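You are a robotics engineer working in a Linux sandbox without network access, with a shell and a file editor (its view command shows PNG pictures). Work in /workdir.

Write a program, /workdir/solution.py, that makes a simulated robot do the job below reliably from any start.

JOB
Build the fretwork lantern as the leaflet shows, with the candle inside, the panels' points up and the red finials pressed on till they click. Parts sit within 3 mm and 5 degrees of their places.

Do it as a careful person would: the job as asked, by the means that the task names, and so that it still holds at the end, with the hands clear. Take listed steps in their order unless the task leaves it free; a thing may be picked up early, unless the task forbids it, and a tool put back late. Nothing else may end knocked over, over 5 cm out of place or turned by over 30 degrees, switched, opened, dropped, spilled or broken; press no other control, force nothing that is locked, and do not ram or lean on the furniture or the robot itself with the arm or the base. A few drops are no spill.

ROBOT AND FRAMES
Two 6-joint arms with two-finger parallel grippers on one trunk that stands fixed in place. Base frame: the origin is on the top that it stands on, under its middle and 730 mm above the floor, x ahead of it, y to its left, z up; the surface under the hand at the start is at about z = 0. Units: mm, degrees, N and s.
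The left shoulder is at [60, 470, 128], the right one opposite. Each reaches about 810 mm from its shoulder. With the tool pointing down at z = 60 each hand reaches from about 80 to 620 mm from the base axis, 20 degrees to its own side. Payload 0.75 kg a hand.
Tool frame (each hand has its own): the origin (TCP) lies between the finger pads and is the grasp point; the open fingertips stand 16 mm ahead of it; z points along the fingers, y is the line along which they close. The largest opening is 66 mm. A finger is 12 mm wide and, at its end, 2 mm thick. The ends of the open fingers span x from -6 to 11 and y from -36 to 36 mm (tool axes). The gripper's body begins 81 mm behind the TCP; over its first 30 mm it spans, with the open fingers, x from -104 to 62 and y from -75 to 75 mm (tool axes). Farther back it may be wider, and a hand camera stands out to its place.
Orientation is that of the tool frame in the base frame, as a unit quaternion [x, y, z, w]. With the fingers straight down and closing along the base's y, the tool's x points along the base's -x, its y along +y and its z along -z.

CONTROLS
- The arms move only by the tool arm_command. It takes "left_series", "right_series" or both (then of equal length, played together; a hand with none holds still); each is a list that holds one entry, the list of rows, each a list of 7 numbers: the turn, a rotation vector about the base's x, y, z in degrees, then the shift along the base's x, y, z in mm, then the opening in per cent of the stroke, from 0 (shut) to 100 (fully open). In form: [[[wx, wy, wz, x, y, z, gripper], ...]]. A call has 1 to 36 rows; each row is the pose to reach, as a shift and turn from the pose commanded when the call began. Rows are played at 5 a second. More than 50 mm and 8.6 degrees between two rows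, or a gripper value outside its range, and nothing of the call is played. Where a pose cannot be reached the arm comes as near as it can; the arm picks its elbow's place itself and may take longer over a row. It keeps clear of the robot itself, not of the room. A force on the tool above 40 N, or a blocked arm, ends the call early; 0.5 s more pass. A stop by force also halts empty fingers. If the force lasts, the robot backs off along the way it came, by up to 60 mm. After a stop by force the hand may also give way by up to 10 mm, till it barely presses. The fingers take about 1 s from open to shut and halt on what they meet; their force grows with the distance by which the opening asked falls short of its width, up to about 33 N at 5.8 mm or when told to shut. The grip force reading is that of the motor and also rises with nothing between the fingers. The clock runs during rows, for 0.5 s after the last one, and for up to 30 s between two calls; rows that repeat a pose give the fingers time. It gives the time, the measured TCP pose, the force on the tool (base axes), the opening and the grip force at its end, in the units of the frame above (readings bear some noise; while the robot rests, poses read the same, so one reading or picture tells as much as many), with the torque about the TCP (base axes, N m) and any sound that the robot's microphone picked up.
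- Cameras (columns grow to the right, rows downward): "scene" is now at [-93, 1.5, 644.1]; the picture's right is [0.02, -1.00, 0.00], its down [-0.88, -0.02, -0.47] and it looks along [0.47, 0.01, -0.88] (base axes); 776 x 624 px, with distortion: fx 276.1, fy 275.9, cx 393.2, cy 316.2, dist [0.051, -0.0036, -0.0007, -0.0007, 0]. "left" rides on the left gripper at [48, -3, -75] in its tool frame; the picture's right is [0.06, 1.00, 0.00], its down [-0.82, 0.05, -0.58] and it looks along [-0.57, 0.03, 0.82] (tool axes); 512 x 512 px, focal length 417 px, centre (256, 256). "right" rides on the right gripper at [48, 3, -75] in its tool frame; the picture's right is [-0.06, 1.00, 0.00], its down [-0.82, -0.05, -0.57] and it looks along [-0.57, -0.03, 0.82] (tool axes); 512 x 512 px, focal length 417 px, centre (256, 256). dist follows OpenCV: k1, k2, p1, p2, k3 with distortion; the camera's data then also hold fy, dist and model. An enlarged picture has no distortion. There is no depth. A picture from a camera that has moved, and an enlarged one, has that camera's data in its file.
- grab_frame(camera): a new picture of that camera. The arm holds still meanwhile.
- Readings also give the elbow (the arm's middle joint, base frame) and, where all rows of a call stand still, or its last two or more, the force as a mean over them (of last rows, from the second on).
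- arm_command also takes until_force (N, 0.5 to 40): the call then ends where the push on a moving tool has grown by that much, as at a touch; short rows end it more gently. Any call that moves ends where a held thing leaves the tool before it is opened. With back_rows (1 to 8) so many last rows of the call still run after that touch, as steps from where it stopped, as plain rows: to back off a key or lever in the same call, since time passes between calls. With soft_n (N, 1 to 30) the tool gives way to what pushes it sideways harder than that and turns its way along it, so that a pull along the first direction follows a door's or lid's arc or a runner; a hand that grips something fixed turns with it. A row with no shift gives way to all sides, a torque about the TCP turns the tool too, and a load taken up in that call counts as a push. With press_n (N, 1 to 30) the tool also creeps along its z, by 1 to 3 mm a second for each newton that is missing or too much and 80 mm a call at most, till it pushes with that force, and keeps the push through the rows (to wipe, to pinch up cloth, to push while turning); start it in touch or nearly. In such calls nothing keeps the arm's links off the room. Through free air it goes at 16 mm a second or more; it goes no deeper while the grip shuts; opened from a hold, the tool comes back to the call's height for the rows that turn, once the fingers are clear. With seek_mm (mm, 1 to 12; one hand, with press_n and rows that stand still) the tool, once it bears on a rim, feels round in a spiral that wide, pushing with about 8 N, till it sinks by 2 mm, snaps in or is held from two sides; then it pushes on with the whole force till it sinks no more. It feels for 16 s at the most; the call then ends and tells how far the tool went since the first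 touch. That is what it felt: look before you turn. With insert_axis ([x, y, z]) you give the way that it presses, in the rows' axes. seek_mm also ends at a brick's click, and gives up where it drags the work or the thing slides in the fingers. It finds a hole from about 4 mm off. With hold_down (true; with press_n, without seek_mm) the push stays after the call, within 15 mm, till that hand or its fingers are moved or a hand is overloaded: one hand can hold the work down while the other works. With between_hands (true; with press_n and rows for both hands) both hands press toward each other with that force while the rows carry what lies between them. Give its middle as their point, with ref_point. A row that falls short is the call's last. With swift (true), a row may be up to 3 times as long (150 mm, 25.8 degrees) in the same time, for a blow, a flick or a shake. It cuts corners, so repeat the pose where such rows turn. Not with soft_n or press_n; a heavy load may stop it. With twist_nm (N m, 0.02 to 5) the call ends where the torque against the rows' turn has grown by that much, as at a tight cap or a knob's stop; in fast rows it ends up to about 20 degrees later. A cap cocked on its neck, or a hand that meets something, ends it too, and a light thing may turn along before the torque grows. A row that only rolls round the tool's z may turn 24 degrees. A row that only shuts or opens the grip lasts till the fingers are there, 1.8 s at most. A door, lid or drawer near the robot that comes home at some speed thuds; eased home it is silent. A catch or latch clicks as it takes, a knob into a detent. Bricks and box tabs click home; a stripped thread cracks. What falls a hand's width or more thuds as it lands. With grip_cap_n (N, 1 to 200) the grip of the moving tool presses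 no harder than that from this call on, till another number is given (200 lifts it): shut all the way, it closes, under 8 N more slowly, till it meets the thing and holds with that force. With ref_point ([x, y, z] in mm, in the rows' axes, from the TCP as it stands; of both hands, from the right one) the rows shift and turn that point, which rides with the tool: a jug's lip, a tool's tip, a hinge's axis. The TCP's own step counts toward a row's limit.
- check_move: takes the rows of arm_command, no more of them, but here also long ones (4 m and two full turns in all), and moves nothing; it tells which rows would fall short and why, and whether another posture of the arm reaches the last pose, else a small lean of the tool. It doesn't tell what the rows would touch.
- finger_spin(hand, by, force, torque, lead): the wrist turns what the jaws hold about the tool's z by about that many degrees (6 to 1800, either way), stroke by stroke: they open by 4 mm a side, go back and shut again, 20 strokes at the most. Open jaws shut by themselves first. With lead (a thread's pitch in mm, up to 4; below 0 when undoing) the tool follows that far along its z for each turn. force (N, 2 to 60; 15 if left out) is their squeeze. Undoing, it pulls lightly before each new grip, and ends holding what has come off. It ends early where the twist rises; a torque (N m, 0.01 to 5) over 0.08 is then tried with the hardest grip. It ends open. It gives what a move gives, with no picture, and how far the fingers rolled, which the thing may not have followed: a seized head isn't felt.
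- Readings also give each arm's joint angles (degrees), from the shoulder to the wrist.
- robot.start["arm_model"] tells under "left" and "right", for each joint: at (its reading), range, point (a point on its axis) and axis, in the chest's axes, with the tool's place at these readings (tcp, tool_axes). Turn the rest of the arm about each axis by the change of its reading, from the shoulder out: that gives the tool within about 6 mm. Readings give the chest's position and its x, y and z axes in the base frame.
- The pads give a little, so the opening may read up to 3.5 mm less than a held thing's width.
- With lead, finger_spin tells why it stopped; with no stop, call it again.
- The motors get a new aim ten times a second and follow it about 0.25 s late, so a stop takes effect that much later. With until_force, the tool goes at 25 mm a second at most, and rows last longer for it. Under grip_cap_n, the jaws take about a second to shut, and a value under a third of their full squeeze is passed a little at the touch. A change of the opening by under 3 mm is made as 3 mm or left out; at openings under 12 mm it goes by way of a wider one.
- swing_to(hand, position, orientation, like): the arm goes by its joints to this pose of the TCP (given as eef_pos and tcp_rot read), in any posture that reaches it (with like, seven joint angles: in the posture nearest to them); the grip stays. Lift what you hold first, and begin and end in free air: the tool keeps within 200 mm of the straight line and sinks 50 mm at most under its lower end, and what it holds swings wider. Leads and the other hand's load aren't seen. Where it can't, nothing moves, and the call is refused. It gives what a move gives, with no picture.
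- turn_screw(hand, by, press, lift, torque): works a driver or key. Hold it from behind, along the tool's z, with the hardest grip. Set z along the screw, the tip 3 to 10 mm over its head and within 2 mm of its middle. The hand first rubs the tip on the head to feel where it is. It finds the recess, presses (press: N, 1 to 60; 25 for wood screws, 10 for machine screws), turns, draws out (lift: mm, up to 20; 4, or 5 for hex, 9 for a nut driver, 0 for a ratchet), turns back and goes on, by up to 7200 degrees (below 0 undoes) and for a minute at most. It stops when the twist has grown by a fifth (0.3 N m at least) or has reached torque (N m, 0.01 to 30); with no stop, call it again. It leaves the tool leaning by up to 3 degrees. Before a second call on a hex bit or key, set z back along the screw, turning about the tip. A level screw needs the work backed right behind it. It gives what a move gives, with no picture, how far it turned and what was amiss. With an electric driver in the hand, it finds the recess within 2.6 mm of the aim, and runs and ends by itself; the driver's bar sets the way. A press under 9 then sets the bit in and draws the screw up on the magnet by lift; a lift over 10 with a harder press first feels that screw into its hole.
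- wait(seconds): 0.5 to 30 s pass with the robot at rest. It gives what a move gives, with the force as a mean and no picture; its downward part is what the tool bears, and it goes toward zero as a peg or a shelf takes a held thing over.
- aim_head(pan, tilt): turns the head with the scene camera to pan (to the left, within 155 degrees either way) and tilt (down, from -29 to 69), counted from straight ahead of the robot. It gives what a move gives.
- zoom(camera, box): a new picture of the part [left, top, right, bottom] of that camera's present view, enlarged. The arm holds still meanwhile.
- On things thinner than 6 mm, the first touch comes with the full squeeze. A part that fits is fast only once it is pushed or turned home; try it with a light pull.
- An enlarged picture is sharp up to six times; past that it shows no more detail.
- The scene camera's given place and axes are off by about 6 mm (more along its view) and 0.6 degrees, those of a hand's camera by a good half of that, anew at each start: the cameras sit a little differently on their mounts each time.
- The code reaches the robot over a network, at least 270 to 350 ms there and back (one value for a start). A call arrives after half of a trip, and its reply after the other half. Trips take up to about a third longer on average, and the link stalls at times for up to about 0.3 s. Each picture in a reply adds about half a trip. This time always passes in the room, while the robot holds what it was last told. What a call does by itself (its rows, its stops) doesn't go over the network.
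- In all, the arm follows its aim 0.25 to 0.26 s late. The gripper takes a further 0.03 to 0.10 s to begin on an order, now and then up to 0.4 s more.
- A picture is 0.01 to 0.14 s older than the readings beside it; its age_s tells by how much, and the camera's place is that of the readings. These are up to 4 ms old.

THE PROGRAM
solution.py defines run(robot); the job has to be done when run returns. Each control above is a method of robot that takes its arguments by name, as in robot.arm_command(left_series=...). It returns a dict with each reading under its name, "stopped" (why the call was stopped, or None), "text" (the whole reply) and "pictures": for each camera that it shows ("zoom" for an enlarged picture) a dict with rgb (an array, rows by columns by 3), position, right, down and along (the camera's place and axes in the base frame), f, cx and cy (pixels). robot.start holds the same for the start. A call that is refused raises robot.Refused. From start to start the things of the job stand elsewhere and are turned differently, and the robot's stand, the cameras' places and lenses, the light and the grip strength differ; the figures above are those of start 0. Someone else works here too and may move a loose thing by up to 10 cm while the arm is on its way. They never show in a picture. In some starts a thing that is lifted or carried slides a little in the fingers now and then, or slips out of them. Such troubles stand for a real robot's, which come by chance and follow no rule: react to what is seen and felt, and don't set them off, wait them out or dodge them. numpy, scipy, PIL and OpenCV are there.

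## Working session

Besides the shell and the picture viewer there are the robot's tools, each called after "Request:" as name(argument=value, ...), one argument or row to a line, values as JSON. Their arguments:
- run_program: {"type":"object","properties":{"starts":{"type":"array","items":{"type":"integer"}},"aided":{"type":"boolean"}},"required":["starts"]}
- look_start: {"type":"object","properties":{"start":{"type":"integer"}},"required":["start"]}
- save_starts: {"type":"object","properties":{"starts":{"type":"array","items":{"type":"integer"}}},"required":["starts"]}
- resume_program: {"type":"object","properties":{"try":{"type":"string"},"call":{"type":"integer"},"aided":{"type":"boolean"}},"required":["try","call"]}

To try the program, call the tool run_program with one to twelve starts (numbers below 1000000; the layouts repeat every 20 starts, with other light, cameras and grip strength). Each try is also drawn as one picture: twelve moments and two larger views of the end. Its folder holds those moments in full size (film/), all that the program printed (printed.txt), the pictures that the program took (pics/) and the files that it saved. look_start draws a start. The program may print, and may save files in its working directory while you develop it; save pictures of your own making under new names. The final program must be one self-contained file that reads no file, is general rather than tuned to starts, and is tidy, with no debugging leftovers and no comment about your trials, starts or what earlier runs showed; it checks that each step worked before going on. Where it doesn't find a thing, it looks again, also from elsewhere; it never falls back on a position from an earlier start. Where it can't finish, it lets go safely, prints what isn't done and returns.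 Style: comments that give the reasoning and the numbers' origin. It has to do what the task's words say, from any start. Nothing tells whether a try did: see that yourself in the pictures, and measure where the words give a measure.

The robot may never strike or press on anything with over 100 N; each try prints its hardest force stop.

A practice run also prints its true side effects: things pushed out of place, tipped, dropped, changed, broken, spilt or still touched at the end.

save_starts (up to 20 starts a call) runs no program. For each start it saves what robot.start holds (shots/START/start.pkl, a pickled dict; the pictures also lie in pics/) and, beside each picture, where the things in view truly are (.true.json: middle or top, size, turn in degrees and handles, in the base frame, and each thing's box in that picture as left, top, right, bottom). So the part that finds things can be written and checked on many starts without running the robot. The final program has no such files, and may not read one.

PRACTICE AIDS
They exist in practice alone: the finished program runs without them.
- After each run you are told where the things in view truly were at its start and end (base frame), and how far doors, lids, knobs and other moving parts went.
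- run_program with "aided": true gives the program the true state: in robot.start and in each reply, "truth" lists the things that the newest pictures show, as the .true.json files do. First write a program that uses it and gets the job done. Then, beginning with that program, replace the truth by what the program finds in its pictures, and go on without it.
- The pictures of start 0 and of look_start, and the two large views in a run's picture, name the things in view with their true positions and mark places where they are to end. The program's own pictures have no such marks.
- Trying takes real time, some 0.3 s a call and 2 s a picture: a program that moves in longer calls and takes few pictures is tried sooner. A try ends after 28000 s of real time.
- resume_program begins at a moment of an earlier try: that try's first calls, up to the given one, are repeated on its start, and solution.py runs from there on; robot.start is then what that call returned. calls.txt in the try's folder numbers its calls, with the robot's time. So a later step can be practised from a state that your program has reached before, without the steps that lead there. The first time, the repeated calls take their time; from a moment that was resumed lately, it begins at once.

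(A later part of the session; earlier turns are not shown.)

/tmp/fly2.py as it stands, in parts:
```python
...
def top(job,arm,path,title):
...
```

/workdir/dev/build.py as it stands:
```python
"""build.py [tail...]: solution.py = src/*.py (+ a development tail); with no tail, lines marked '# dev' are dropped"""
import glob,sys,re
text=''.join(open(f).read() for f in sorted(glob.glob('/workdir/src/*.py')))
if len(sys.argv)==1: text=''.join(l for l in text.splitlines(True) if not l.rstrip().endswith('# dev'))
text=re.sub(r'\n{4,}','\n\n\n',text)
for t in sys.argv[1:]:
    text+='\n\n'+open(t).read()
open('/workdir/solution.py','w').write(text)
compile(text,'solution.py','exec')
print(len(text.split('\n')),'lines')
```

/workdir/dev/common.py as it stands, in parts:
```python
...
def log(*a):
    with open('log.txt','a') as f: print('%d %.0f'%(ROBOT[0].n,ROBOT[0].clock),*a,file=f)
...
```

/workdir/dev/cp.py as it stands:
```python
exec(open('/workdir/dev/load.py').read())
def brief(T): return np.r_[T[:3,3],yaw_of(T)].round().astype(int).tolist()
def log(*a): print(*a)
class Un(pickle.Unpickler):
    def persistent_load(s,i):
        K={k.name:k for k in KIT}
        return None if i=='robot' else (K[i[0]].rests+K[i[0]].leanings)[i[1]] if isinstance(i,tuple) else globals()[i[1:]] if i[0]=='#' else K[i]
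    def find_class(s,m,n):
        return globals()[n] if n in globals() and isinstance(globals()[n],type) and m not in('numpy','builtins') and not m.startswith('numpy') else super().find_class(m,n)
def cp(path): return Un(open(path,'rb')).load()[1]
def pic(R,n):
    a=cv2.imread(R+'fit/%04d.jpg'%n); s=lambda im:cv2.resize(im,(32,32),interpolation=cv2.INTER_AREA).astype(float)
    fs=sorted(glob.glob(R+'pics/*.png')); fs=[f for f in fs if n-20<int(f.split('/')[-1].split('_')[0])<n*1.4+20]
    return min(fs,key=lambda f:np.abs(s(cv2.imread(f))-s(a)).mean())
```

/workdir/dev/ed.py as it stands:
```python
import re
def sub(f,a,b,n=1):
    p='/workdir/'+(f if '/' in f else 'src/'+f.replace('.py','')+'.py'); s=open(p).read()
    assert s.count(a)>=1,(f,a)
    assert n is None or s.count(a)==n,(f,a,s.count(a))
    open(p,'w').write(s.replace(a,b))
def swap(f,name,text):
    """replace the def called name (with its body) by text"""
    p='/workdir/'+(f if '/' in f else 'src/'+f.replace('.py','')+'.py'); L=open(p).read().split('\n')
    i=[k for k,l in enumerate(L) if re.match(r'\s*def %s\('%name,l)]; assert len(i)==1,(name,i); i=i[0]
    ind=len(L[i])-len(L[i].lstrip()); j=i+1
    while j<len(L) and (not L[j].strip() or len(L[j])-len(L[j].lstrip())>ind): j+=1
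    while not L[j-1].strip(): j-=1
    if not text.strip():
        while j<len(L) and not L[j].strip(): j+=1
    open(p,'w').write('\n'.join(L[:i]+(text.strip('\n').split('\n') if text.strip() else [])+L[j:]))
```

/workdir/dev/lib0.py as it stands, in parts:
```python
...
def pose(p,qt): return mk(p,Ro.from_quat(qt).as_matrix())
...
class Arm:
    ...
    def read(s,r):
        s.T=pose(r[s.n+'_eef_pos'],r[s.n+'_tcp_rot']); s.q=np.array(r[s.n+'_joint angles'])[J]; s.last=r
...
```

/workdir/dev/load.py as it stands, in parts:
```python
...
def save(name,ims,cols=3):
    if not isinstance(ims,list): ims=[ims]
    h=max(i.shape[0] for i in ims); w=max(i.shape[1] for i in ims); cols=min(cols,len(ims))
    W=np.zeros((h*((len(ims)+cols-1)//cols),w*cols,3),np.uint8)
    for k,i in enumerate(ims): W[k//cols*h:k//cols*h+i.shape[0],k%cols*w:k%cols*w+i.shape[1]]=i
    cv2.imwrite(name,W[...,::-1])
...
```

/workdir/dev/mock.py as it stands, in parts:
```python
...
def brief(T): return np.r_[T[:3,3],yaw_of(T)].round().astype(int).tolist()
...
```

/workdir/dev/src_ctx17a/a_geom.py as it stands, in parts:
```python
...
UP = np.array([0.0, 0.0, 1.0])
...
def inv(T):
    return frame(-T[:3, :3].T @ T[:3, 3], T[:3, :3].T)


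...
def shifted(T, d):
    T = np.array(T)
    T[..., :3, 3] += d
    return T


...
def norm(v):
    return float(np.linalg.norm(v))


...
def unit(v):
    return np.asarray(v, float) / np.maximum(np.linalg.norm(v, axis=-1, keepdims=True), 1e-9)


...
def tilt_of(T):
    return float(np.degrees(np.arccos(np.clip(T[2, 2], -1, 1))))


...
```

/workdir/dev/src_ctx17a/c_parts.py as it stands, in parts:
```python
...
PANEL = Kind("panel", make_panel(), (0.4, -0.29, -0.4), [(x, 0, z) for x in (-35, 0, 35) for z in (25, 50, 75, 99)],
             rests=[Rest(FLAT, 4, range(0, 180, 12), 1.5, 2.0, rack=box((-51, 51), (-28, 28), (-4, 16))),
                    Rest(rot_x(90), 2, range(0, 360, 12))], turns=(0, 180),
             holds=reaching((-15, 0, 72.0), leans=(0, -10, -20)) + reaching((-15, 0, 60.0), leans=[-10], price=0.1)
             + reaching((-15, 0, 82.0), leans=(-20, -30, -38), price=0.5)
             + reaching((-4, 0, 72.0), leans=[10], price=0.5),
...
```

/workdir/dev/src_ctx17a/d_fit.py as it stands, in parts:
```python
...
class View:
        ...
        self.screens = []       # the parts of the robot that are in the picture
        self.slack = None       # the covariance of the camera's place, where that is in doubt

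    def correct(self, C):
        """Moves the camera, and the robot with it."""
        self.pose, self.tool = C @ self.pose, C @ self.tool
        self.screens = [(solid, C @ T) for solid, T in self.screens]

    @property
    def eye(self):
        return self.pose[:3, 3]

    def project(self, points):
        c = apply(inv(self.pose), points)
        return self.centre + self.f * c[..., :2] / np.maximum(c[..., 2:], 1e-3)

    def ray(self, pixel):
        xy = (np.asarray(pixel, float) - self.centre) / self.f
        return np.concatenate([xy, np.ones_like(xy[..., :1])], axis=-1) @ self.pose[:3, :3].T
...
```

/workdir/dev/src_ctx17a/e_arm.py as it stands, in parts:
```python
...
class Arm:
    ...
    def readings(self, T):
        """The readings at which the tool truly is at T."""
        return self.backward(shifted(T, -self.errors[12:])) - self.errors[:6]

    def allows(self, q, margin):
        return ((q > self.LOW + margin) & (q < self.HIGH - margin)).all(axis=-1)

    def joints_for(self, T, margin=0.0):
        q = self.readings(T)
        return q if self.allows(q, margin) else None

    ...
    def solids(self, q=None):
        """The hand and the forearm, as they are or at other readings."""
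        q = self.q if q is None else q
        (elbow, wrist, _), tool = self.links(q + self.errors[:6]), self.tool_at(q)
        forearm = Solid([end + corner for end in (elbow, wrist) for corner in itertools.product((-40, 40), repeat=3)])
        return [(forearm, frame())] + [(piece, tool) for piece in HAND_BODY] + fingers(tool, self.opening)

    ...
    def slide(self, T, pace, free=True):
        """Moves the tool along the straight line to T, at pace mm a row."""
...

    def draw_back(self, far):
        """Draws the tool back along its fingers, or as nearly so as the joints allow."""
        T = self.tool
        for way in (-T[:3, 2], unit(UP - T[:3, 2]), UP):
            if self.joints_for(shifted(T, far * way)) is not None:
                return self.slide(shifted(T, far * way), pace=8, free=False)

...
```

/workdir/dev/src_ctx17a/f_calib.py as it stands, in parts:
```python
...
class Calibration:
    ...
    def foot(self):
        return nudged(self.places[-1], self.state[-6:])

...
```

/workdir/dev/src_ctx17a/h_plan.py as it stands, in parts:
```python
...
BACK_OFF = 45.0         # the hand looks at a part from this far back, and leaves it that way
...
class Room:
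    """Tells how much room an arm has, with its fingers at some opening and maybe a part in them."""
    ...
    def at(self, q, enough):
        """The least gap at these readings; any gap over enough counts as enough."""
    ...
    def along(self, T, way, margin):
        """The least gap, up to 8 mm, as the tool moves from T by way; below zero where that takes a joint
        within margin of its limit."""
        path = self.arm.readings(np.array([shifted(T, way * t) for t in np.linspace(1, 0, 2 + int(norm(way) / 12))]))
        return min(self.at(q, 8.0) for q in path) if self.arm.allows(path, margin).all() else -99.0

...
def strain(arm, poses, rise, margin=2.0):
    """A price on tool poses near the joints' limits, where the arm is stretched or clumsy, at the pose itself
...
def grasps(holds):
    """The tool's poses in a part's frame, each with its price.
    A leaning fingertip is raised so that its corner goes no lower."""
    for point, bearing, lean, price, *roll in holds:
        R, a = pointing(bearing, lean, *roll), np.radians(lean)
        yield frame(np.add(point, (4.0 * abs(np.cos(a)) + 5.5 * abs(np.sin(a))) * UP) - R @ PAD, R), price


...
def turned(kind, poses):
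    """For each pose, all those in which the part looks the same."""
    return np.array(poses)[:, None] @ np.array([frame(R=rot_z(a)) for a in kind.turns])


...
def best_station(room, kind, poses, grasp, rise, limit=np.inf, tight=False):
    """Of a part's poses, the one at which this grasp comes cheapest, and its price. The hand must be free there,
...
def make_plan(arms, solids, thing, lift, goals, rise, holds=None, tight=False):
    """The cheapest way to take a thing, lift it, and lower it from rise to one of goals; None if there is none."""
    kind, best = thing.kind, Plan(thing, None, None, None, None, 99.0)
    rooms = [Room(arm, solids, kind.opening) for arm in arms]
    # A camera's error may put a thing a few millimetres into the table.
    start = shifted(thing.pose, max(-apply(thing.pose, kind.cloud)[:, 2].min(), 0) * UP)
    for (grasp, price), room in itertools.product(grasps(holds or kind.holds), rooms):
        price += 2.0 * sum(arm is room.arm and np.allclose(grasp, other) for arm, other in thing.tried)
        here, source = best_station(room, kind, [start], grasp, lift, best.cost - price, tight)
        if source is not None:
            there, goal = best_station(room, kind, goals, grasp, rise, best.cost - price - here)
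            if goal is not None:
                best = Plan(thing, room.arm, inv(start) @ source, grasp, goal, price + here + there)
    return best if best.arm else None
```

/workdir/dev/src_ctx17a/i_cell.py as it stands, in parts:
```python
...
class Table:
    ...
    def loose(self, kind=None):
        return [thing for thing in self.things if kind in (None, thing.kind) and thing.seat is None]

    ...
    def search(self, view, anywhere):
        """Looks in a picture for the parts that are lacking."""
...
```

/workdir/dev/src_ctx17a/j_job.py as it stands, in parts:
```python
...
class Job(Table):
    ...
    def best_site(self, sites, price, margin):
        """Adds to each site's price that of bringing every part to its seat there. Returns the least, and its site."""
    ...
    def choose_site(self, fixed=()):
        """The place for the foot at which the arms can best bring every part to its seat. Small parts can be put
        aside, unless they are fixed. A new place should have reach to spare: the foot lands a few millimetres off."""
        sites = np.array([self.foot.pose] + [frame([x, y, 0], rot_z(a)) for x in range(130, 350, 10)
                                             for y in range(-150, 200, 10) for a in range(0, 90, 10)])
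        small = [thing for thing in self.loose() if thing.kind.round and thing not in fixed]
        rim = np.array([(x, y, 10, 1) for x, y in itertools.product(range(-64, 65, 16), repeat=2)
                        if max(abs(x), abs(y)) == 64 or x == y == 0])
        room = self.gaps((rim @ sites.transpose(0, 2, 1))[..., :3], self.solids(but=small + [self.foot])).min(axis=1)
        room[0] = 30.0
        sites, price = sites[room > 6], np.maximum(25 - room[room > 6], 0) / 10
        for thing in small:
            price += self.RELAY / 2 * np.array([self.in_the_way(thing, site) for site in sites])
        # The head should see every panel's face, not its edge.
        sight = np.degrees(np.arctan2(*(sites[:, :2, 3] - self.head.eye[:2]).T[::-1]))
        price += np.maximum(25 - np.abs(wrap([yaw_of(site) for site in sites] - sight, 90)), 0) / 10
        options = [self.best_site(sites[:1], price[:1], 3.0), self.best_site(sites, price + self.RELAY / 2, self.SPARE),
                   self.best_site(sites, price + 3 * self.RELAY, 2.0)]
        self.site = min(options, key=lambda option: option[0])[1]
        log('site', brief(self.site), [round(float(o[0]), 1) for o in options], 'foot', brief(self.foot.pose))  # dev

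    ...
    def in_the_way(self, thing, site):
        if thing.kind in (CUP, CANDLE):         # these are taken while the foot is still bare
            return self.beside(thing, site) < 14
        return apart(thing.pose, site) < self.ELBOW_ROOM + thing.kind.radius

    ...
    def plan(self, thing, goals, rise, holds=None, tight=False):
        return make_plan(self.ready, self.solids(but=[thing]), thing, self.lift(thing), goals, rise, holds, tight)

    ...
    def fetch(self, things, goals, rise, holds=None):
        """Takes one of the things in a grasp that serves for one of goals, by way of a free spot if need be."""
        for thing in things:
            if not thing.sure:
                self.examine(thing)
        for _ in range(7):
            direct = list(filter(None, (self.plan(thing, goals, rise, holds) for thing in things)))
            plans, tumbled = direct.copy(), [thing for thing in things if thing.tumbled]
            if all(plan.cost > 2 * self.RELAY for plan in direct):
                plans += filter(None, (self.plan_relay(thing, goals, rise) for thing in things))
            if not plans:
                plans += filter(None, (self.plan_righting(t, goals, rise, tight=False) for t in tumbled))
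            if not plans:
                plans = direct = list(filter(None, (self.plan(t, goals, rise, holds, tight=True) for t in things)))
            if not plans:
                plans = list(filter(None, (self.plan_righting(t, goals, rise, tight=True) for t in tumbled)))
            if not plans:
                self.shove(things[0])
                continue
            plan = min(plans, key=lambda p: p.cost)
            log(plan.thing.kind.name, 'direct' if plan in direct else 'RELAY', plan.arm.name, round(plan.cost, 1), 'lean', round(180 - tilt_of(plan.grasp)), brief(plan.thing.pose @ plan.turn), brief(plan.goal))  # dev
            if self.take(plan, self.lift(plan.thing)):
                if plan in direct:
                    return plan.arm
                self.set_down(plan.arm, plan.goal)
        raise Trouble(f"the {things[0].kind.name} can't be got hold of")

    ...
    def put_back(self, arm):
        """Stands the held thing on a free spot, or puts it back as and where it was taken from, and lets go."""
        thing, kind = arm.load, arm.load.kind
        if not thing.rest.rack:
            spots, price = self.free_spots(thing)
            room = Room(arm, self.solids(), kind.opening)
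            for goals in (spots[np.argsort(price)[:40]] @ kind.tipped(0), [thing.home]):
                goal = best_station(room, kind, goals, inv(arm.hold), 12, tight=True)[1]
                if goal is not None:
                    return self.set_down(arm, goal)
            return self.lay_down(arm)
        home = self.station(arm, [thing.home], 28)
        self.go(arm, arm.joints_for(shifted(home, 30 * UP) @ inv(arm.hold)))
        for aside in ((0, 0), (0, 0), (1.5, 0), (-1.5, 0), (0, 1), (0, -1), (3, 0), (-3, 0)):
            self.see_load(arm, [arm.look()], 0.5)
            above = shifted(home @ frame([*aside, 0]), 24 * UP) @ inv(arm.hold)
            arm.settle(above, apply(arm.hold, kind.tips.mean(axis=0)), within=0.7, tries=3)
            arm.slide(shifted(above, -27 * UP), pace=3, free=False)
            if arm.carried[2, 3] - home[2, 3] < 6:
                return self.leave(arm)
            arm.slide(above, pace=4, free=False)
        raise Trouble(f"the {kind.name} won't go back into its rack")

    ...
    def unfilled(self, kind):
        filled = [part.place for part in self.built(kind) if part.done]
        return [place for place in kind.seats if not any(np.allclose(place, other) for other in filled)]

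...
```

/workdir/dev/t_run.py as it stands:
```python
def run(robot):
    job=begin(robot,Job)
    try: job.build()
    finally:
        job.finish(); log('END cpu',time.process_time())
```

```bash
cd /workdir; grep -h " site " runs/*_start{5,25,45,65,85,105,125,145,1005,2005,2025,2045,4005}/log.txt 2>/dev/null | cut -c1-130 | tail -24; cat > /tmp/f2.py <<'E'
__name__='x'
exec(open('/tmp/fly2.py').read())
job=cp('/workdir/runs/068_start4005/cp_install9.pkl')
print([a.errors.round(1) for a in job.arms])
th=job.loose(PANEL)[0]; place=job.unfilled(PANEL)[0]; goal=job.foot.pose@place; print(brief(th.pose),brief(goal),brief(job.foot.pose))
rise=job.rise(PANEL)
for arm in job.arms:
  room=Room(arm,job.solids(but=[th]),PANEL.opening)
  for hold,(grasp,price) in zip(PANEL.holds,grasps(PANEL.holds)):
    src=best_station(room,PANEL,[th.pose],grasp,28,tight=True)[0]
    for P in turned(PANEL,[goal])[0]:
        T=P@grasp; q=arm.readings(T); q2=arm.readings(shifted(T,rise*UP))
        if np.isfinite(q).all() and arm.allows(q,-5): print(arm.name,hold[0],hold[2],'src',round(src,1),'strain',round(strain(arm,T[None],rise,0.)[0],1),'gap',round(room.at(q,8.),1),q.round(),q2.round())
save('/tmp/fly.png',[top(job,job.arms[0],[],'')])
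E
python3 /tmp/f2.py
```

```text
53 131 site [295.0, 15.0, 0.0, 0.0, 0.0, 60.0] 12.3 foot [106.9, 210.7, 0.0, -0.0, 0.0, 44.2]
40 81 site [280.0, 15.0, 0.0, 0.0, 0.0, 60.0] 13.8 foot [104.0, 209.5, 0.2, -0.0, 0.1, 43.9]
40 88 site [280.0, 15.0, 0.0, 0.0, 0.0, 60.0] 13.8 foot [104.1, 209.7, 0.2, -0.0, 0.1, 43.9]
40 86 site [280.0, 15.0, 0.0, 0.0, 0.0, 60.0] 14.4 foot [103.9, 209.6, 0.1, -0.0, 0.1, 43.9]
40 82 site [280.0, 15.0, 0.0, 0.0, 0.0, 45.0] 16.0 foot [105.5, 208.3, 0.1, -0.0, 0.1, 43.9]
39 95 site [300.0, 20.0, 0.0, 0.0, 0.0, 70.0] [inf, 14.2, 23.9] foot [105.8, 210.2, 0.1, -0.0, 0.1, 43.9]
107 302 site [301.8, 21.2, 0.0, 0.0, 0.0, 160.3] [6.4, 8.8, 18.4] foot [301.8, 21.2, 0.0, 0.0, 0.0, 160.3]
40 87 site [300.0, 20.0, 0.0, 0.0, 0.0, 70.0] [inf, 14.2, 23.6] foot [108.6, 207.6, 0.1, -0.0, 0.0, 44.3]
110 316 site [299.3, 17.3, 0.0, -0.0, -0.0, 159.7] [6.7, 9.0, 18.7] foot [299.3, 17.3, 0.0, -0.0, -0.0, 159.7]
59 145 site [290.0, 10.0, 0.0, 0.0, 0.0, 60.0] [inf, inf, 25.0] foot [108.2, 208.0, 0.1, -0.0, -0.0, 44.2]
147 382 site [289.8, 7.8, 0.3, -0.0, -0.0, 149.9] [inf, inf, 20.2] foot [289.8, 7.8, 0.3, -0.0, -0.0, 149.9]
40 86 site [300.0, 20.0, 0.0, 0.0, 0.0, 70.0] [inf, 14.3, 23.8] foot [105.2, 209.0, 0.0, -0.0, 0.0, 43.7]
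112 305 site [303.3, 21.4, 0.1, -0.0, 0.0, 160.6] [8.3, 10.5, 20.0] foot [303.3, 21.4, 0.1, -0.0, 0.0, 160.6]
59 141 site [300.0, 20.0, 0.0, 0.0, 0.0, 70.0] [inf, 14.0, 23.8] foot [107.5, 210.1, 0.1, -0.0, 0.0, 44.3]
126 335 site [299.4, 18.9, 0.5, -0.0, -0.0, 159.6] [6.9, 9.0, 18.9] foot [299.4, 18.9, 0.5, -0.0, -0.0, 159.6]
59 140 site [300.0, 20.0, 0.0, 0.0, 0.0, 70.0] [inf, 14.1, 23.8] foot [107.7, 210.2, 0.1, -0.0, 0.0, 44.4]
59 141 site [290.0, 10.0, 0.0, 0.0, 0.0, 60.0] [inf, inf, 25.2] foot [107.4, 210.3, 0.1, -0.0, 0.0, 44.3]
126 338 site [289.3, 9.4, 0.4, 0.0, -0.0, -30.1] [inf, inf, 20.2] foot [289.3, 9.4, 0.4, 0.0, -0.0, -30.1]
59 133 site [300.0, 20.0, 0.0, 0.0, 0.0, 70.0] [inf, 14.1, 23.7] foot [105.9, 210.4, 0.1, -0.0, 0.0, 44.3]
190 464 site [297.5, 19.7, 0.2, 0.0, 0.0, 69.8] [6.5, 8.9, 18.5] foot [297.5, 19.7, 0.2, 0.0, 0.0, 69.8]
40 83 site [290.0, 10.0, 0.0, 0.0, 0.0, 60.0] [inf, 15.2, 24.6] foot [104.0, 208.6, 0.1, -0.0, 0.0, 43.6]
133 363 site [296.5, 9.1, 0.2, -0.0, 0.0, -119.3] [8.1, 10.1, 20.1] foot [296.5, 9.1, 0.2, -0.0, 0.0, -119.3]
53 122 site [280.0, 20.0, 0.0, 0.0, 0.0, 80.0] [inf, inf, 24.6] foot [110.3, 211.2, -0.1, -0.0, 0.0, 44.2]
117 311 site [280.0, 20.0, 0.0, 0.0, 0.0, 80.0] [inf, inf, 21.0] foot [279.1, 21.2, 0.2, 0.0, 0.0, -100.0]
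[array([-0.2,  0.2, -0.2, -1.4,  1.3,  2.2,  3.9,  1.5, -3.1,  0.2,  0.1, -0. ,  1.9,  0.1,  0.1]), array([ 0.7,  0. , -0.1,  0.2, -2.8,  2.2,  3.7,  5.8, -4.6,  0.1, -0.4, -0. , -0.6,  0.2, -0.3])]
[345, 122, 5, 1] [271, -21, 22, 169] [280, 24, 0, -101]
left (-15, 0, 72.0) 0 src 0.0 strain inf gap 5.3 [  66.   41.   51.    1.   87. -127.] [66. nan nan nan nan nan]
left (-15, 0, 72.0) 0 src 0.0 strain inf gap 5.6 [68. 37. 57.  1. 85. 55.] [68. nan nan nan nan nan]
left (-15, 0, 72.0) -10 src 0.0 strain inf gap 8.0 [  69.   35.   61.   -7.   77. -123.] [69. nan nan nan nan nan]
left (-15, 0, 72.0) -10 src 0.0 strain inf gap 8.0 [65. 43. 47. 10. 95. 52.] [65. nan nan nan nan nan]
left (-15, 0, 72.0) -20 src 0.0 strain 1.5 gap 6.6 [  73.   31.   69.  -17.   69. -116.] [  73.   34.   39.  -16.   96. -124.]
left (-15, 0, 72.0) -20 src 0.0 strain inf gap 6.7 [ 62.  51.  33.  18. 106.  52.] [62. nan nan nan nan nan]
left (-15, 0, 60.0) -10 src 0.0 strain 3.7 gap 8.0 [  69.   36.   63.   -7.   75. -122.] [  69.   42.   24.   -7.  107. -127.]
left (-15, 0, 60.0) -10 src 0.0 strain inf gap 7.8 [65. 43. 49. 10. 92. 52.] [65. nan nan nan nan nan]
left (-15, 0, 82.0) -20 src 0.0 strain 2.1 gap 8.0 [  73.   31.   68.  -17.   71. -116.] [  73.   35.   35.  -16.   99. -125.]
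left (-15, 0, 82.0) -20 src 0.0 strain inf gap 8.0 [ 62.  52.  30.  18. 109.  53.] [62. nan nan nan nan nan]
left (-15, 0, 82.0) -30 src 0.6 strain inf gap 5.1 [  76.   29.   75.  -28.   65. -107.] [  76.   28.   50.  -26.   88. -120.]
left (-15, 0, 82.0) -38 src 3.0 strain inf gap 2.9 [ 79.  28.  80. -38.  61. -98.] [  79.   25.   58.  -34.   81. -114.]
left (-4, 0, 72.0) 10 src 0.0 strain inf gap 7.7 [  64.   45.   42.    9.   97. -129.] [64. nan nan nan nan nan]
left (-4, 0, 72.0) 10 src 0.0 strain inf gap 8.0 [71. 34. 63. -7. 77. 59.] [ 71.  42.  22.  -8. 110.  54.]
right (-15, 0, 72.0) 0 src inf strain 1.0 gap 5.3 [  63.   30.   69.   -0.   84. -108.] [  63.   34.   36.   -0.  113. -108.]
right (-15, 0, 72.0) 0 src inf strain 0.5 gap 5.6 [65. 29. 71. -0. 83. 75.] [ 65.  32.  40.  -0. 111.  75.]
right (-15, 0, 72.0) -10 src inf strain 0.3 gap 8.0 [  67.   29.   72.  -10.   80. -102.] [  67.   30.   43.  -10.  107. -106.]
right (-15, 0, 72.0) -10 src inf strain 1.3 gap 8.0 [61. 31. 68.  9. 87. 69.] [ 61.  35.  35.  10. 116.  74.]
right (-15, 0, 72.0) -20 src inf strain 0.5 gap 6.6 [ 71.  28.  75. -21.  78. -95.] [  71.   28.   49.  -20.  103. -104.]
right (-15, 0, 72.0) -20 src inf strain 2.7 gap 6.7 [57. 34. 65. 18. 92. 65.] [ 57.  39.  29.  21. 120.  76.]
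right (-15, 0, 60.0) -10 src inf strain 0.2 gap 8.0 [  67.   29.   74.  -10.   78. -101.] [  67.   29.   47.  -10.  104. -106.]
right (-15, 0, 60.0) -10 src inf strain 0.5 gap 7.8 [61. 32. 69.  9. 85. 69.] [ 61.  34.  40.  10. 112.  74.]
right (-15, 0, 82.0) -20 src inf strain 0.5 gap 8.0 [ 71.  27.  74. -21.  80. -95.] [  71.   28.   46.  -20.  105. -105.]
right (-15, 0, 82.0) -20 src inf strain inf gap 8.0 [57. 34. 63. 18. 93. 66.] [ 57.  42.  21.  22. 125.  78.]
right (-15, 0, 82.0) -30 src inf strain 1.8 gap 5.1 [ 75.  27.  77. -31.  79. -88.] [  75.   26.   52.  -30.  101. -101.]
right (-15, 0, 82.0) -30 src inf strain inf gap 4.9 [54. 37. 60. 27. 98. 63.] [54. nan nan nan nan nan]
right (-15, 0, 82.0) -38 src inf strain inf gap 2.9 [ 78.  28.  79. -40.  79. -82.] [ 78.  26.  57. -38.  98. -97.]
right (-15, 0, 82.0) -38 src inf strain inf gap 2.9 [ 52.  41.  57.  34. 102.  62.] [52. nan nan nan nan nan]
right (-4, 0, 72.0) 10 src inf strain 2.2 gap 7.7 [  60.   32.   66.    9.   88. -112.] [  60.   37.   31.   10.  118. -107.]
right (-4, 0, 72.0) 10 src inf strain 0.2 gap 8.0 [ 68.  28.  73. -10.  80.  80.] [ 68.  30.  44. -10. 107.  75.]
```

```bash
cd /workdir; python3 - <<'E'
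import glob,re
import numpy as np
for f in sorted(glob.glob('runs/0[4-6]*/log.txt')):
    last='-'
    for l in open(f):
        m=re.search(r'checkpoint (\w+)',l)
        if m: last=m.group(1)
        m=re.search(r' lantern ([\d.]+) (\d+) \[(.*)\]',l)
        if m:
            v=np.array(m.group(3).split(),float)
            if np.hypot(*v[:2])>12 and float(m.group(1))>.55: print(f.split('/')[1],last,v[[0,1,5]].round())
E
```

```text
054_start35 place_foot0 [ 28. -12.  -0.]
061_start2025 find_kit0 [-54.  11.   1.]
063_start2045 find_kit0 [-81.  16.  -1.]
```

```bash
cd /workdir; cat > /tmp/f3.py <<'E'
__name__='x'
exec(open('/tmp/fly2.py').read())
import sys
for f in ['/workdir/runs/068_start4005/cp_find_kit0.pkl']+glob.glob('/workdir/runs/06*_start20[024]5/cp_find_kit0.pkl'):
    job=cp(f); print(f)
    got=[]
    own=job.best_site
    def spy(sites,price,margin):
        if margin is job.SPARE:
            for m in (job.SPARE,np.maximum(job.SPARE*.75,2),np.maximum(job.SPARE*.5,2),np.array([2,2,14,4,4,6]),np.array([3.5,2,2,2,2,2]),2.):
                p,s=own(sites,price.copy(),m); print('  ',m,round(p,1),brief(s))
        return own(sites,price,margin)
    job.best_site=spy; job.choose_site()
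E
time python3 /tmp/f3.py
```

```text
/workdir/runs/068_start4005/cp_find_kit0.pkl
   [ 3.5  2.  14.   4.   4.   6. ] inf [110, 211, 0, 44]
   [ 2.62  2.   10.5   3.    3.    4.5 ] 14.8 [290, 10, 0, 60]
   [2. 2. 7. 2. 2. 3.] 14.6 [280, 20, 0, 80]
   [ 2  2 14  4  4  6] 15.1 [290, 10, 0, 60]
   [3.5 2.  2.  2.  2.  2. ] 15.3 [300, 20, 0, 80]
   2.0 14.6 [280, 20, 0, 80]
site [280, 20, 0, 80] [inf, inf, 24.6] foot [110, 211, 0, 44]
/workdir/runs/062_start2005/cp_find_kit0.pkl
   [ 3.5  2.  14.   4.   4.   6. ] inf [107, 210, 0, 44]
   [ 2.62  2.   10.5   3.    3.    4.5 ] 15.2 [290, 10, 0, 60]
   [2. 2. 7. 2. 2. 3.] 15.2 [290, 10, 0, 60]
   [ 2  2 14  4  4  6] 15.2 [290, 10, 0, 60]
   [3.5 2.  2.  2.  2.  2. ] 15.7 [300, 10, 0, 70]
   2.0 15.2 [290, 10, 0, 60]
site [290, 10, 0, 60] [inf, inf, 25.2] foot [107, 210, 0, 44]
/workdir/runs/063_start2045/cp_find_kit0.pkl
   [ 3.5  2.  14.   4.   4.   6. ] 15.2 [290, 10, 0, 60]
   [ 2.62  2.   10.5   3.    3.    4.5 ] 14.6 [280, 10, 0, 60]
   [2. 2. 7. 2. 2. 3.] 14.6 [280, 10, 0, 60]
   [ 2  2 14  4  4  6] 14.6 [280, 10, 0, 60]
   [3.5 2.  2.  2.  2.  2. ] 15.1 [290, 10, 0, 60]
   2.0 14.6 [280, 10, 0, 60]
site [290, 10, 0, 60] [inf, 15.2, 24.6] foot [104, 209, 0, 44]
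/workdir/runs/061_start2025/cp_find_kit0.pkl
   [ 3.5  2.  14.   4.   4.   6. ] 14.1 [300, 20, 0, 70]
   [ 2.62  2.   10.5   3.    3.    4.5 ] 14.1 [300, 20, 0, 70]
   [2. 2. 7. 2. 2. 3.] 13.7 [300, 20, 0, 70]
   [ 2  2 14  4  4  6] 14.1 [300, 20, 0, 70]
   [3.5 2.  2.  2.  2.  2. ] 13.7 [300, 20, 0, 70]
   2.0 13.7 [300, 20, 0, 70]
site [300, 20, 0, 70] [inf, 14.1, 23.7] foot [106, 210, 0, 44]
/workdir/runs/060_start2005/cp_find_kit0.pkl
   [ 3.5  2.  14.   4.   4.   6. ] 14.1 [300, 20, 0, 70]
   [ 2.62  2.   10.5   3.    3.    4.5 ] 14.1 [300, 20, 0, 70]
   [2. 2. 7. 2. 2. 3.] 13.8 [300, 20, 0, 70]
   [ 2  2 14  4  4  6] 14.1 [300, 20, 0, 70]
   [3.5 2.  2.  2.  2.  2. ] 13.8 [300, 20, 0, 70]
   2.0 13.8 [300, 20, 0, 70]
site [300, 20, 0, 70] [inf, 14.1, 23.8] foot [108, 210, 0, 44]
real	1m7.262s
user	1m11.556s
sys	0m0.965s
```

```bash
cd /workdir; cat > /tmp/e3.py <<'E'
exec(open('/workdir/dev/ed.py').read())
swap('e_arm','draw_back','''
    def way_back(self, T, far):
        """The way back from T along the fingers, or as nearly so as the joints allow."""
        ways = (-T[:3, 2], unit(UP - T[:3, 2]), UP)
        return next((way for way in ways if self.joints_for(shifted(T, far * way)) is not None), None)

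    def draw_back(self, far):
        way = self.way_back(self.tool, far)
        if way is not None:
            self.slide(shifted(self.tool, far * way), pace=8, free=False)
''')
swap('h_plan','best_station','''
def best_station(room, kind, poses, grasp, rise, limit=np.inf, tight=False, leaving=False):
    """Of a part's poses, the one at which this grasp comes cheapest, and its price. The hand must be free there,
    and to move along its fingers and straight up by rise; coming near to what is under its tips costs nothing.
    A plan keeps some margin. A tight one uses that up, as when the part is already held, or can't be had otherwise.
    A hand that is only leaving the part there may then also draw back aslant."""
    poses = turned(kind, poses).reshape(-1, 4, 4)
    least, margin = (-3.0, 0.0) if tight else (0.3, 2.0)
    prices, best = strain(room.arm, poses @ grasp, rise, margin), (limit, None)
    for k in np.argsort(prices):
        if prices[k] >= best[0]:
            break
        gap = room.at(room.arm.readings(poses[k] @ grasp), 8.0)
        if gap > least:
            T = shifted(poses[k] @ grasp, 5 * UP)
            back = room.arm.way_back(T, BACK_OFF) if leaving else None
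            back = -T[:3, 2] if back is None else back
            gap = min(room.along(T, BACK_OFF * back, margin / 2), room.along(T, (rise - 5) * UP, margin / 2))
        if gap > least and prices[k] + (8.0 - gap) / 3 < best[0]:
            best = (prices[k] + (8.0 - gap) / 3, poses[k])
    return best
''')
E
grep -n "best_station(" src/*.py; grep -h -B3 -A6 "robot's body" runs/056_start143/log.txt runs/058_start1010/log.txt runs/062_start2016/log.txt | grep -v settle | cut -c1-200
```

```text
src/h_plan.py:209:def best_station(room, kind, poses, grasp, rise, limit=np.inf, tight=False):
src/h_plan.py:243:        here, source = best_station(room, kind, [start], grasp, lift, best.cost - price, tight)
src/h_plan.py:245:            there, goal = best_station(room, kind, goals, grasp, rise, best.cost - price - here)
src/j_job.py:245:        goal = best_station(Room(arm, self.solids(), kind.opening), kind, goals, inv(arm.hold), rise, tight=True)[1]
src/j_job.py:491:            price, pose = best_station(room, FINIAL, [upright(finial.pose)], touch, 15)
src/j_job.py:582:                goal = best_station(room, kind, goals, inv(arm.hold), 12, tight=True)[1]
531 1193    seen 1.0 [-2.38 -0.12 -0.68  0.04  0.04 -0.  ]
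535 1202    ! arm_command None ["right hand out of reach, approached as far as the arm can: row 2 (row 2: the arm would meet the robot's body; short by 3.0 mm and 0.0 degrees)"]
535 1202 TROUBLE the right arm was stopped: out of reach
551 1224    lantern 0.86 828 [-0.05 -0.16 -0.38  0.03 -0.22 -0.08]
551 1224 finial direct right 7.7 lean 56 [23.0, -73.6, -1.0, -0.2, -0.0, 165.0] [182.9, 11.2, 138.8, 0.0, 0.0, 114.0]
554 1238    seen 0.95 [-0.43  0.32  0.26 -0.15 -0.12 -0.  ]
--
544 1221 checkpoint install14
544 1221 finial direct right 10.0 lean 38 [11.1, -333.3, -1.1, -0.2, 0.2, 30.0] [210.7, 12.2, 138.8, 0.0, 0.0, -20.2]
547 1231    seen 0.96 [ 0.26 -0.11 -0.34  0.22 -0.66  0.  ]
549 1236    ! arm_command None ["right hand out of reach, approached as far as the arm can: row 4 (row 4: the arm would meet the robot's body; short by 6.0 mm and 0.0 degrees)"]
549 1236 TROUBLE the right arm was stopped: out of reach
563 1251    lantern 0.74 840 [ 0.03  0.02 -0.24  0.13 -0.13  0.03]
563 1251 finial direct right 11.6 lean 45 [11.4, -333.4, -1.4, 0.6, -0.3, -150.0] [210.7, 12.2, 138.8, 0.0, 0.0, 99.8]
566 1266    seen 1.0 [-1.52 -0.85 -0.51 -0.04 -0.02 -0.  ]
568 1271    ! arm_command None ["right hand out of reach, approached as far as the arm can: row 4 (row 4: the arm would meet the robot's body; short by 4.0 mm and 0.0 degrees)"]
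568 1271 TROUBLE the right arm was stopped: out of reach
580 1285    lantern 0.73 840 [ 0.03  0.02 -0.23  0.12 -0.12  0.03]
580 1285 finial direct right 12.4 lean 51 [9.8, -334.3, -1.9, 0.6, -0.3, -150.0] [210.7, 12.2, 138.8, 0.0, 0.0, 99.8]
583 1301    seen 0.94 [-0.17 -0.11  0.12 -0.01 -0.18 -0.  ]
586 1308    ! arm_command None ["right hand out of reach, approached as far as the arm can: row 3 (row 3: the arm would meet the robot's body; short by 3.0 mm and 0.0 degrees)"]
586 1308 TROUBLE the right arm was stopped: out of reach
598 1322    lantern 0.74 840 [ 0.04  0.02 -0.22  0.12 -0.12  0.02]
598 1322 finial direct right 13.1 lean 56 [9.7, -334.4, -1.8, 0.9, -0.4, -150.0] [210.7, 12.2, 138.8, 0.0, 0.0, 114.8]
601 1338    seen 0.92 [-0.42 -0.12  0.08  0.09 -0.2   0.  ]
--
285 751 RESULT True
285 751 INJECT finial left 4.4 30 [0. 1. 0.] [110.0, -140.0, 11.0, -110.4, -29.6, -110.4] [0.87 0.5  0.  ]
288 763    seen 1.0 [-0.07  0.09  0.2   0.45  0.08  0.  ]
290 767    ! arm_command None ["left hand out of reach, approached as far as the arm can: row 3 (row 3: the arm would meet the robot's body; short by 8.0 mm and 0.0 degrees)"]
290 767 INJECTION TROUBLE the left arm was stopped: out of reach
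301 777    lantern 1.0 249 [ 0.15 -0.06  0.02 -0.01 -0.   -0.  ]
308 777    lantern 1.0 249 [ 0.15 -0.06  0.02 -0.01 -0.   -0.  ]
308 777    found finial 0 [109.3, 276.9, -0.2, 0.1, -0.3, -0.0]
308 777 RIGHTING
310 794    seen 1.0 [ 1.58  0.47 -0.9  -0.04  0.05 -0.  ]
```

```bash
cd /workdir; cat > /tmp/e3.py <<'E'
exec(open('/workdir/dev/ed.py').read())
swap('e_arm','draw_back','''
    def way_back(self, T, far):
        """The way back from T along the fingers, or as nearly so as the joints allow."""
        ways = (-T[:3, 2], unit(UP - T[:3, 2]), UP)
        return next((way for way in ways if self.joints_for(shifted(T, far * way)) is not None), None)

    def draw_back(self, far):
        way = self.way_back(self.tool, far)
        if way is not None:
            self.slide(shifted(self.tool, far * way), pace=8, free=False)
''')
swap('h_plan','best_station','''
def best_station(room, kind, poses, grasp, rise, limit=np.inf, tight=False, held=False):
    """Of a part's poses, the one at which this grasp comes cheapest, and its price. The hand must be free there,
    and to move along its fingers and straight up by rise; coming near to what is under its tips costs nothing.
    A plan keeps some margin; a tight one uses that up. A hand that comes with the part held may also leave aslant."""
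    poses = turned(kind, poses).reshape(-1, 4, 4)
    least, margin = (-3.0, 0.0) if tight else (0.3, 2.0)
    prices, best = strain(room.arm, poses @ grasp, rise, margin), (limit, None)
    for k in np.argsort(prices):
        if prices[k] >= best[0]:
            break
        gap = room.at(room.arm.readings(poses[k] @ grasp), 8.0)
        if gap > least:
            T = shifted(poses[k] @ grasp, 5 * UP)
            back = room.arm.way_back(T, BACK_OFF) if held else None
            gap = min(room.along(T, BACK_OFF * (-T[:3, 2] if back is None else back), margin / 2),
                      room.along(T, (rise - 5) * UP, margin / 2))
        if gap > least and prices[k] + (8.0 - gap) / 3 < best[0]:
            best = (prices[k] + (8.0 - gap) / 3, poses[k])
    return best
''')
sub('h_plan','''            there, goal = best_station(room, kind, goals, grasp, rise, best.cost - price - here)
            if goal is not None:
''','''            there, goal = best_station(room, kind, goals, grasp, rise, best.cost - price - here)
            if goal is None and tight:      # a last resort, as the part won't sit in the fingers just as planned
                price += 6.0
                there, goal = best_station(room, kind, goals, grasp, rise, best.cost - price - here, tight, held=True)
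            if goal is not None:
''')
sub('h_plan','''        price += 2.0 * sum(arm is room.arm and np.allclose(grasp, other) for arm, other in thing.tried)
''','''        price += 2.0 * thing.tries(room.arm, grasp)
''')
sub('h_plan','''    @property
    def tumbled(self):
''','''    def tries(self, arm, grasp):
        return sum(other is arm and np.allclose(way, grasp) for other, way in self.tried)

    @property
    def tumbled(self):
''')
sub('j_job','''        goal = best_station(Room(arm, self.solids(), kind.opening), kind, goals, inv(arm.hold), rise, tight=True)[1]
''','''        room = Room(arm, self.solids(), kind.opening)
        goal = best_station(room, kind, goals, inv(arm.hold), rise, tight=True)[1]
        if goal is None:
            goal = best_station(room, kind, goals, inv(arm.hold), rise, tight=True, held=True)[1]
''')
sub('j_job','''            if not plans:
                plans = direct = list(filter(None, (self.plan(t, goals, rise, holds, tight=True) for t in things)))
''','''            if all(plan.thing.tries(plan.arm, plan.grasp) for plan in plans):       # none, or only what has failed
                direct += filter(None, (self.plan(thing, goals, rise, holds, tight=True) for thing in things))
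                plans += direct
''')
sub('j_job','''        options = [self.best_site(sites[:1], price[:1], 3.0), self.best_site(sites, price + self.RELAY / 2, self.SPARE),
                   self.best_site(sites, price + 3 * self.RELAY, 2.0)]
''','''        options = [self.best_site(sites[:1], price[:1], 3.0)] + [
            self.best_site(sites, price + extra * self.RELAY, np.maximum(share * self.SPARE, 2.0))
            for share, extra in ((1.0, 0.5), (0.75, 1.5), (0.0, 3.0))]
''')
E
python3 /tmp/e3.py; cat > /tmp/f4.py <<'E'
__name__='x'
exec(open('/tmp/fly2.py').read())
job=cp('/workdir/runs/068_start4005/cp_install9.pkl')
th=job.loose(PANEL)[0]; place=job.unfilled(PANEL)[0]; goal=job.foot.pose@place
for tight in (False,True):
    p=job.plan(th,[goal],job.rise(PANEL),None,tight); print(p and (p.cost,p.arm.name,180-tilt_of(p.grasp),p.arm.readings(p.goal@p.grasp)))
job=cp('/workdir/runs/068_start4015/cp_find_kit0.pkl')
job.things=[t for t in job.things if not (t.kind.round and job.in_the_way(t,job.site))]
for tight in (False,True):
    p=job.plan(job.foot,[job.site],12,None,tight); print(p and (p.cost,p.arm.name,180-tilt_of(p.grasp),p.arm.readings(p.goal@p.grasp)))
job=cp('/workdir/runs/068_start4005/cp_find_kit0.pkl'); t=time.time(); job.choose_site(); print(time.time()-t)
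E
python3 /tmp/f4.py
```

```text
None
(np.float64(8.372456952148449), 'left', 19.99999999999997, array([  72.87,   31.4 ,   69.17,  -17.18,   69.31, -115.58]))
(np.float64(16.432690941149094), 'left', 25.0, array([ 60.79,  13.3 , 115.32,  29.7 ,  34.01, -56.86]))
(np.float64(4.698334900082732), 'left', 14.999999999999972, array([ 54.81,  25.26,  93.25,  15.2 ,  50.87, -49.39]))
site [290, 10, 0, 60] [inf, inf, 18.8, 24.6] foot [110, 211, 0, 44]
5.190609931945801
```

```bash
cd /workdir; cat > /tmp/e4.py <<'E'
exec(open('/workdir/dev/ed.py').read())
sub('j_job','''        goal = best_station(room, kind, goals, inv(arm.hold), rise, tight=True)[1]
        if goal is None:
            goal = best_station(room, kind, goals, inv(arm.hold), rise, tight=True, held=True)[1]
''','''        goal = best_station(room, kind, goals, inv(arm.hold), rise, tight=True, held=True)[1]
''')
E
python3 /tmp/e4.py; python3 - <<'E'
import glob,re
import numpy as np
n=0
for f in sorted(glob.glob('/workdir/runs/0[5-6]*/log.txt')):
    L=open(f).read().split('\n')
    if any('INJECT' in l for l in L) or not any('install16' in l or 'TROUBLE' in l for l in L): continue
    n+=1; last='-'; plan=None
    for i,l in enumerate(L):
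        m=re.search(r'checkpoint (\w+)',l)
        if m: last=m.group(1)
        m=re.match(r'\d+ \d+ (\w+) (direct|RELAY|ASIDE) .*?\[(.*?)\]',l)
        if m: plan=(m.group(1),np.array(m.group(3).split(','),float)[:2],i)
        m=re.search(r'seen ([\d.]+)',l)
        if m and plan and i-plan[2]<=2 and float(m.group(1))<.7:
            new=next((re.search(r'\[(.*?)\]',k).group(1) for k in L[i:i+8] if 'found '+plan[0] in k),None)
            if new:
                new=np.array(new.split(','),float)[:2]
                if np.linalg.norm(new-plan[1])>15: print(f.split('/')[3],last,plan[0],plan[1].round(),new.round(),(new-plan[1]).round())
print(n)
E
```

```text
051_start104 install13 finial [ 101. -285.] [ 163. -272.] [62. 14.]
051_start105 place_foot0 cup [ 248. -238.] [ 185. -184.] [-63.  54.]
051_start109 install14 finial [ 266. -389.] [ 319. -385.] [53.  4.]
051_start111 install14 finial [308. -20.] [222.  19.] [-86.  38.]
051_start119 find_kit0 candle [368.  27.] [323. -38.] [-45. -66.]
054_start15 find_kit0 finial [252.  92.] [169.  57.] [-83. -35.]
055_start121 install13 finial [ 342. -264.] [ 318. -319.] [-24. -54.]
055_start123 install14 finial [ 24. -74.] [  31. -169.] [  7. -95.]
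055_start138 install13 finial [ 178. -391.] [ 256. -379.] [78. 11.]
056_start141 install15 cowl [ 215. -139.] [145. -78.] [-70.  60.]
056_start150 install14 finial [ 84. -35.] [171.  -1.] [88. 34.]
057_start152 install12 finial [ 163. -270.] [ 221. -260.] [58. 10.]
057_start153 place_foot0 cup [ 494. -238.] [ 453. -277.] [-40. -40.]
057_start154 install14 finial [  47. -120.] [ 106. -106.] [60. 14.]
057_start158 install11 finial [ 224. -183.] [ 289. -187.] [64. -3.]
057_start171 place_foot0 cup [251. -21.] [324. -50.] [ 72. -29.]
058_start1000 install12 finial [383. 103.] [406. 211.] [ 24. 108.]
058_start1001 install10 roof [ 419. -127.] [430. -99.] [11. 28.]
058_start1004 place_foot0 cup [ 113. -346.] [  55. -309.] [-58.  37.]
058_start1010 install13 finial [  25. -248.] [  11. -333.] [-14. -85.]
059_start2000 find_kit0 finial [384. 101.] [404. 159.] [19. 58.]
059_start2002 find_kit0 foot [164.  18.] [213.  44.] [49. 26.]
059_start2003 find_kit0 foot [227.  40.] [189. -46.] [-37. -86.]
059_start2004 install13 finial [ 102. -287.] [ 145. -360.] [ 43. -73.]
059_start2006 install12 finial [ 258. -289.] [ 298. -223.] [39. 67.]
059_start2008 install12 finial [160. -77.] [104. -62.] [-56.  15.]
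059_start2010 find_kit0 foot [254.   4.] [294.  48.] [39. 44.]
063_start2021 place_foot0 cup [96. 54.] [ 64. 114.] [-32.  60.]
063_start2023 install15 cowl [  16. -289.] [  95. -324.] [ 79. -35.]
063_start2029 install14 finial [ 266. -388.] [ 176. -343.] [-90.  45.]
063_start2039 place_foot0 cup [ 146. -179.] [  82. -173.] [-64.   6.]
068_start4003 install14 finial [ 25. -74.] [-67. -76.] [-92.  -2.]
068_start4017 find_kit0 foot [233.  49.] [232. -16.] [ -1. -65.]
112
```

```bash
cd /workdir; python3 dev/build.py && python3 dev/lint.py -a; python3 dev/build.py dev/common.py dev/t_run.py
```

```text
2574 lines
attribute? 137 hull.equations
attribute? 138 hull.simplices
attribute? 2546 contextlib.suppress
attribute? 137 hull.equations
unused: []
long: []
2685 lines
```

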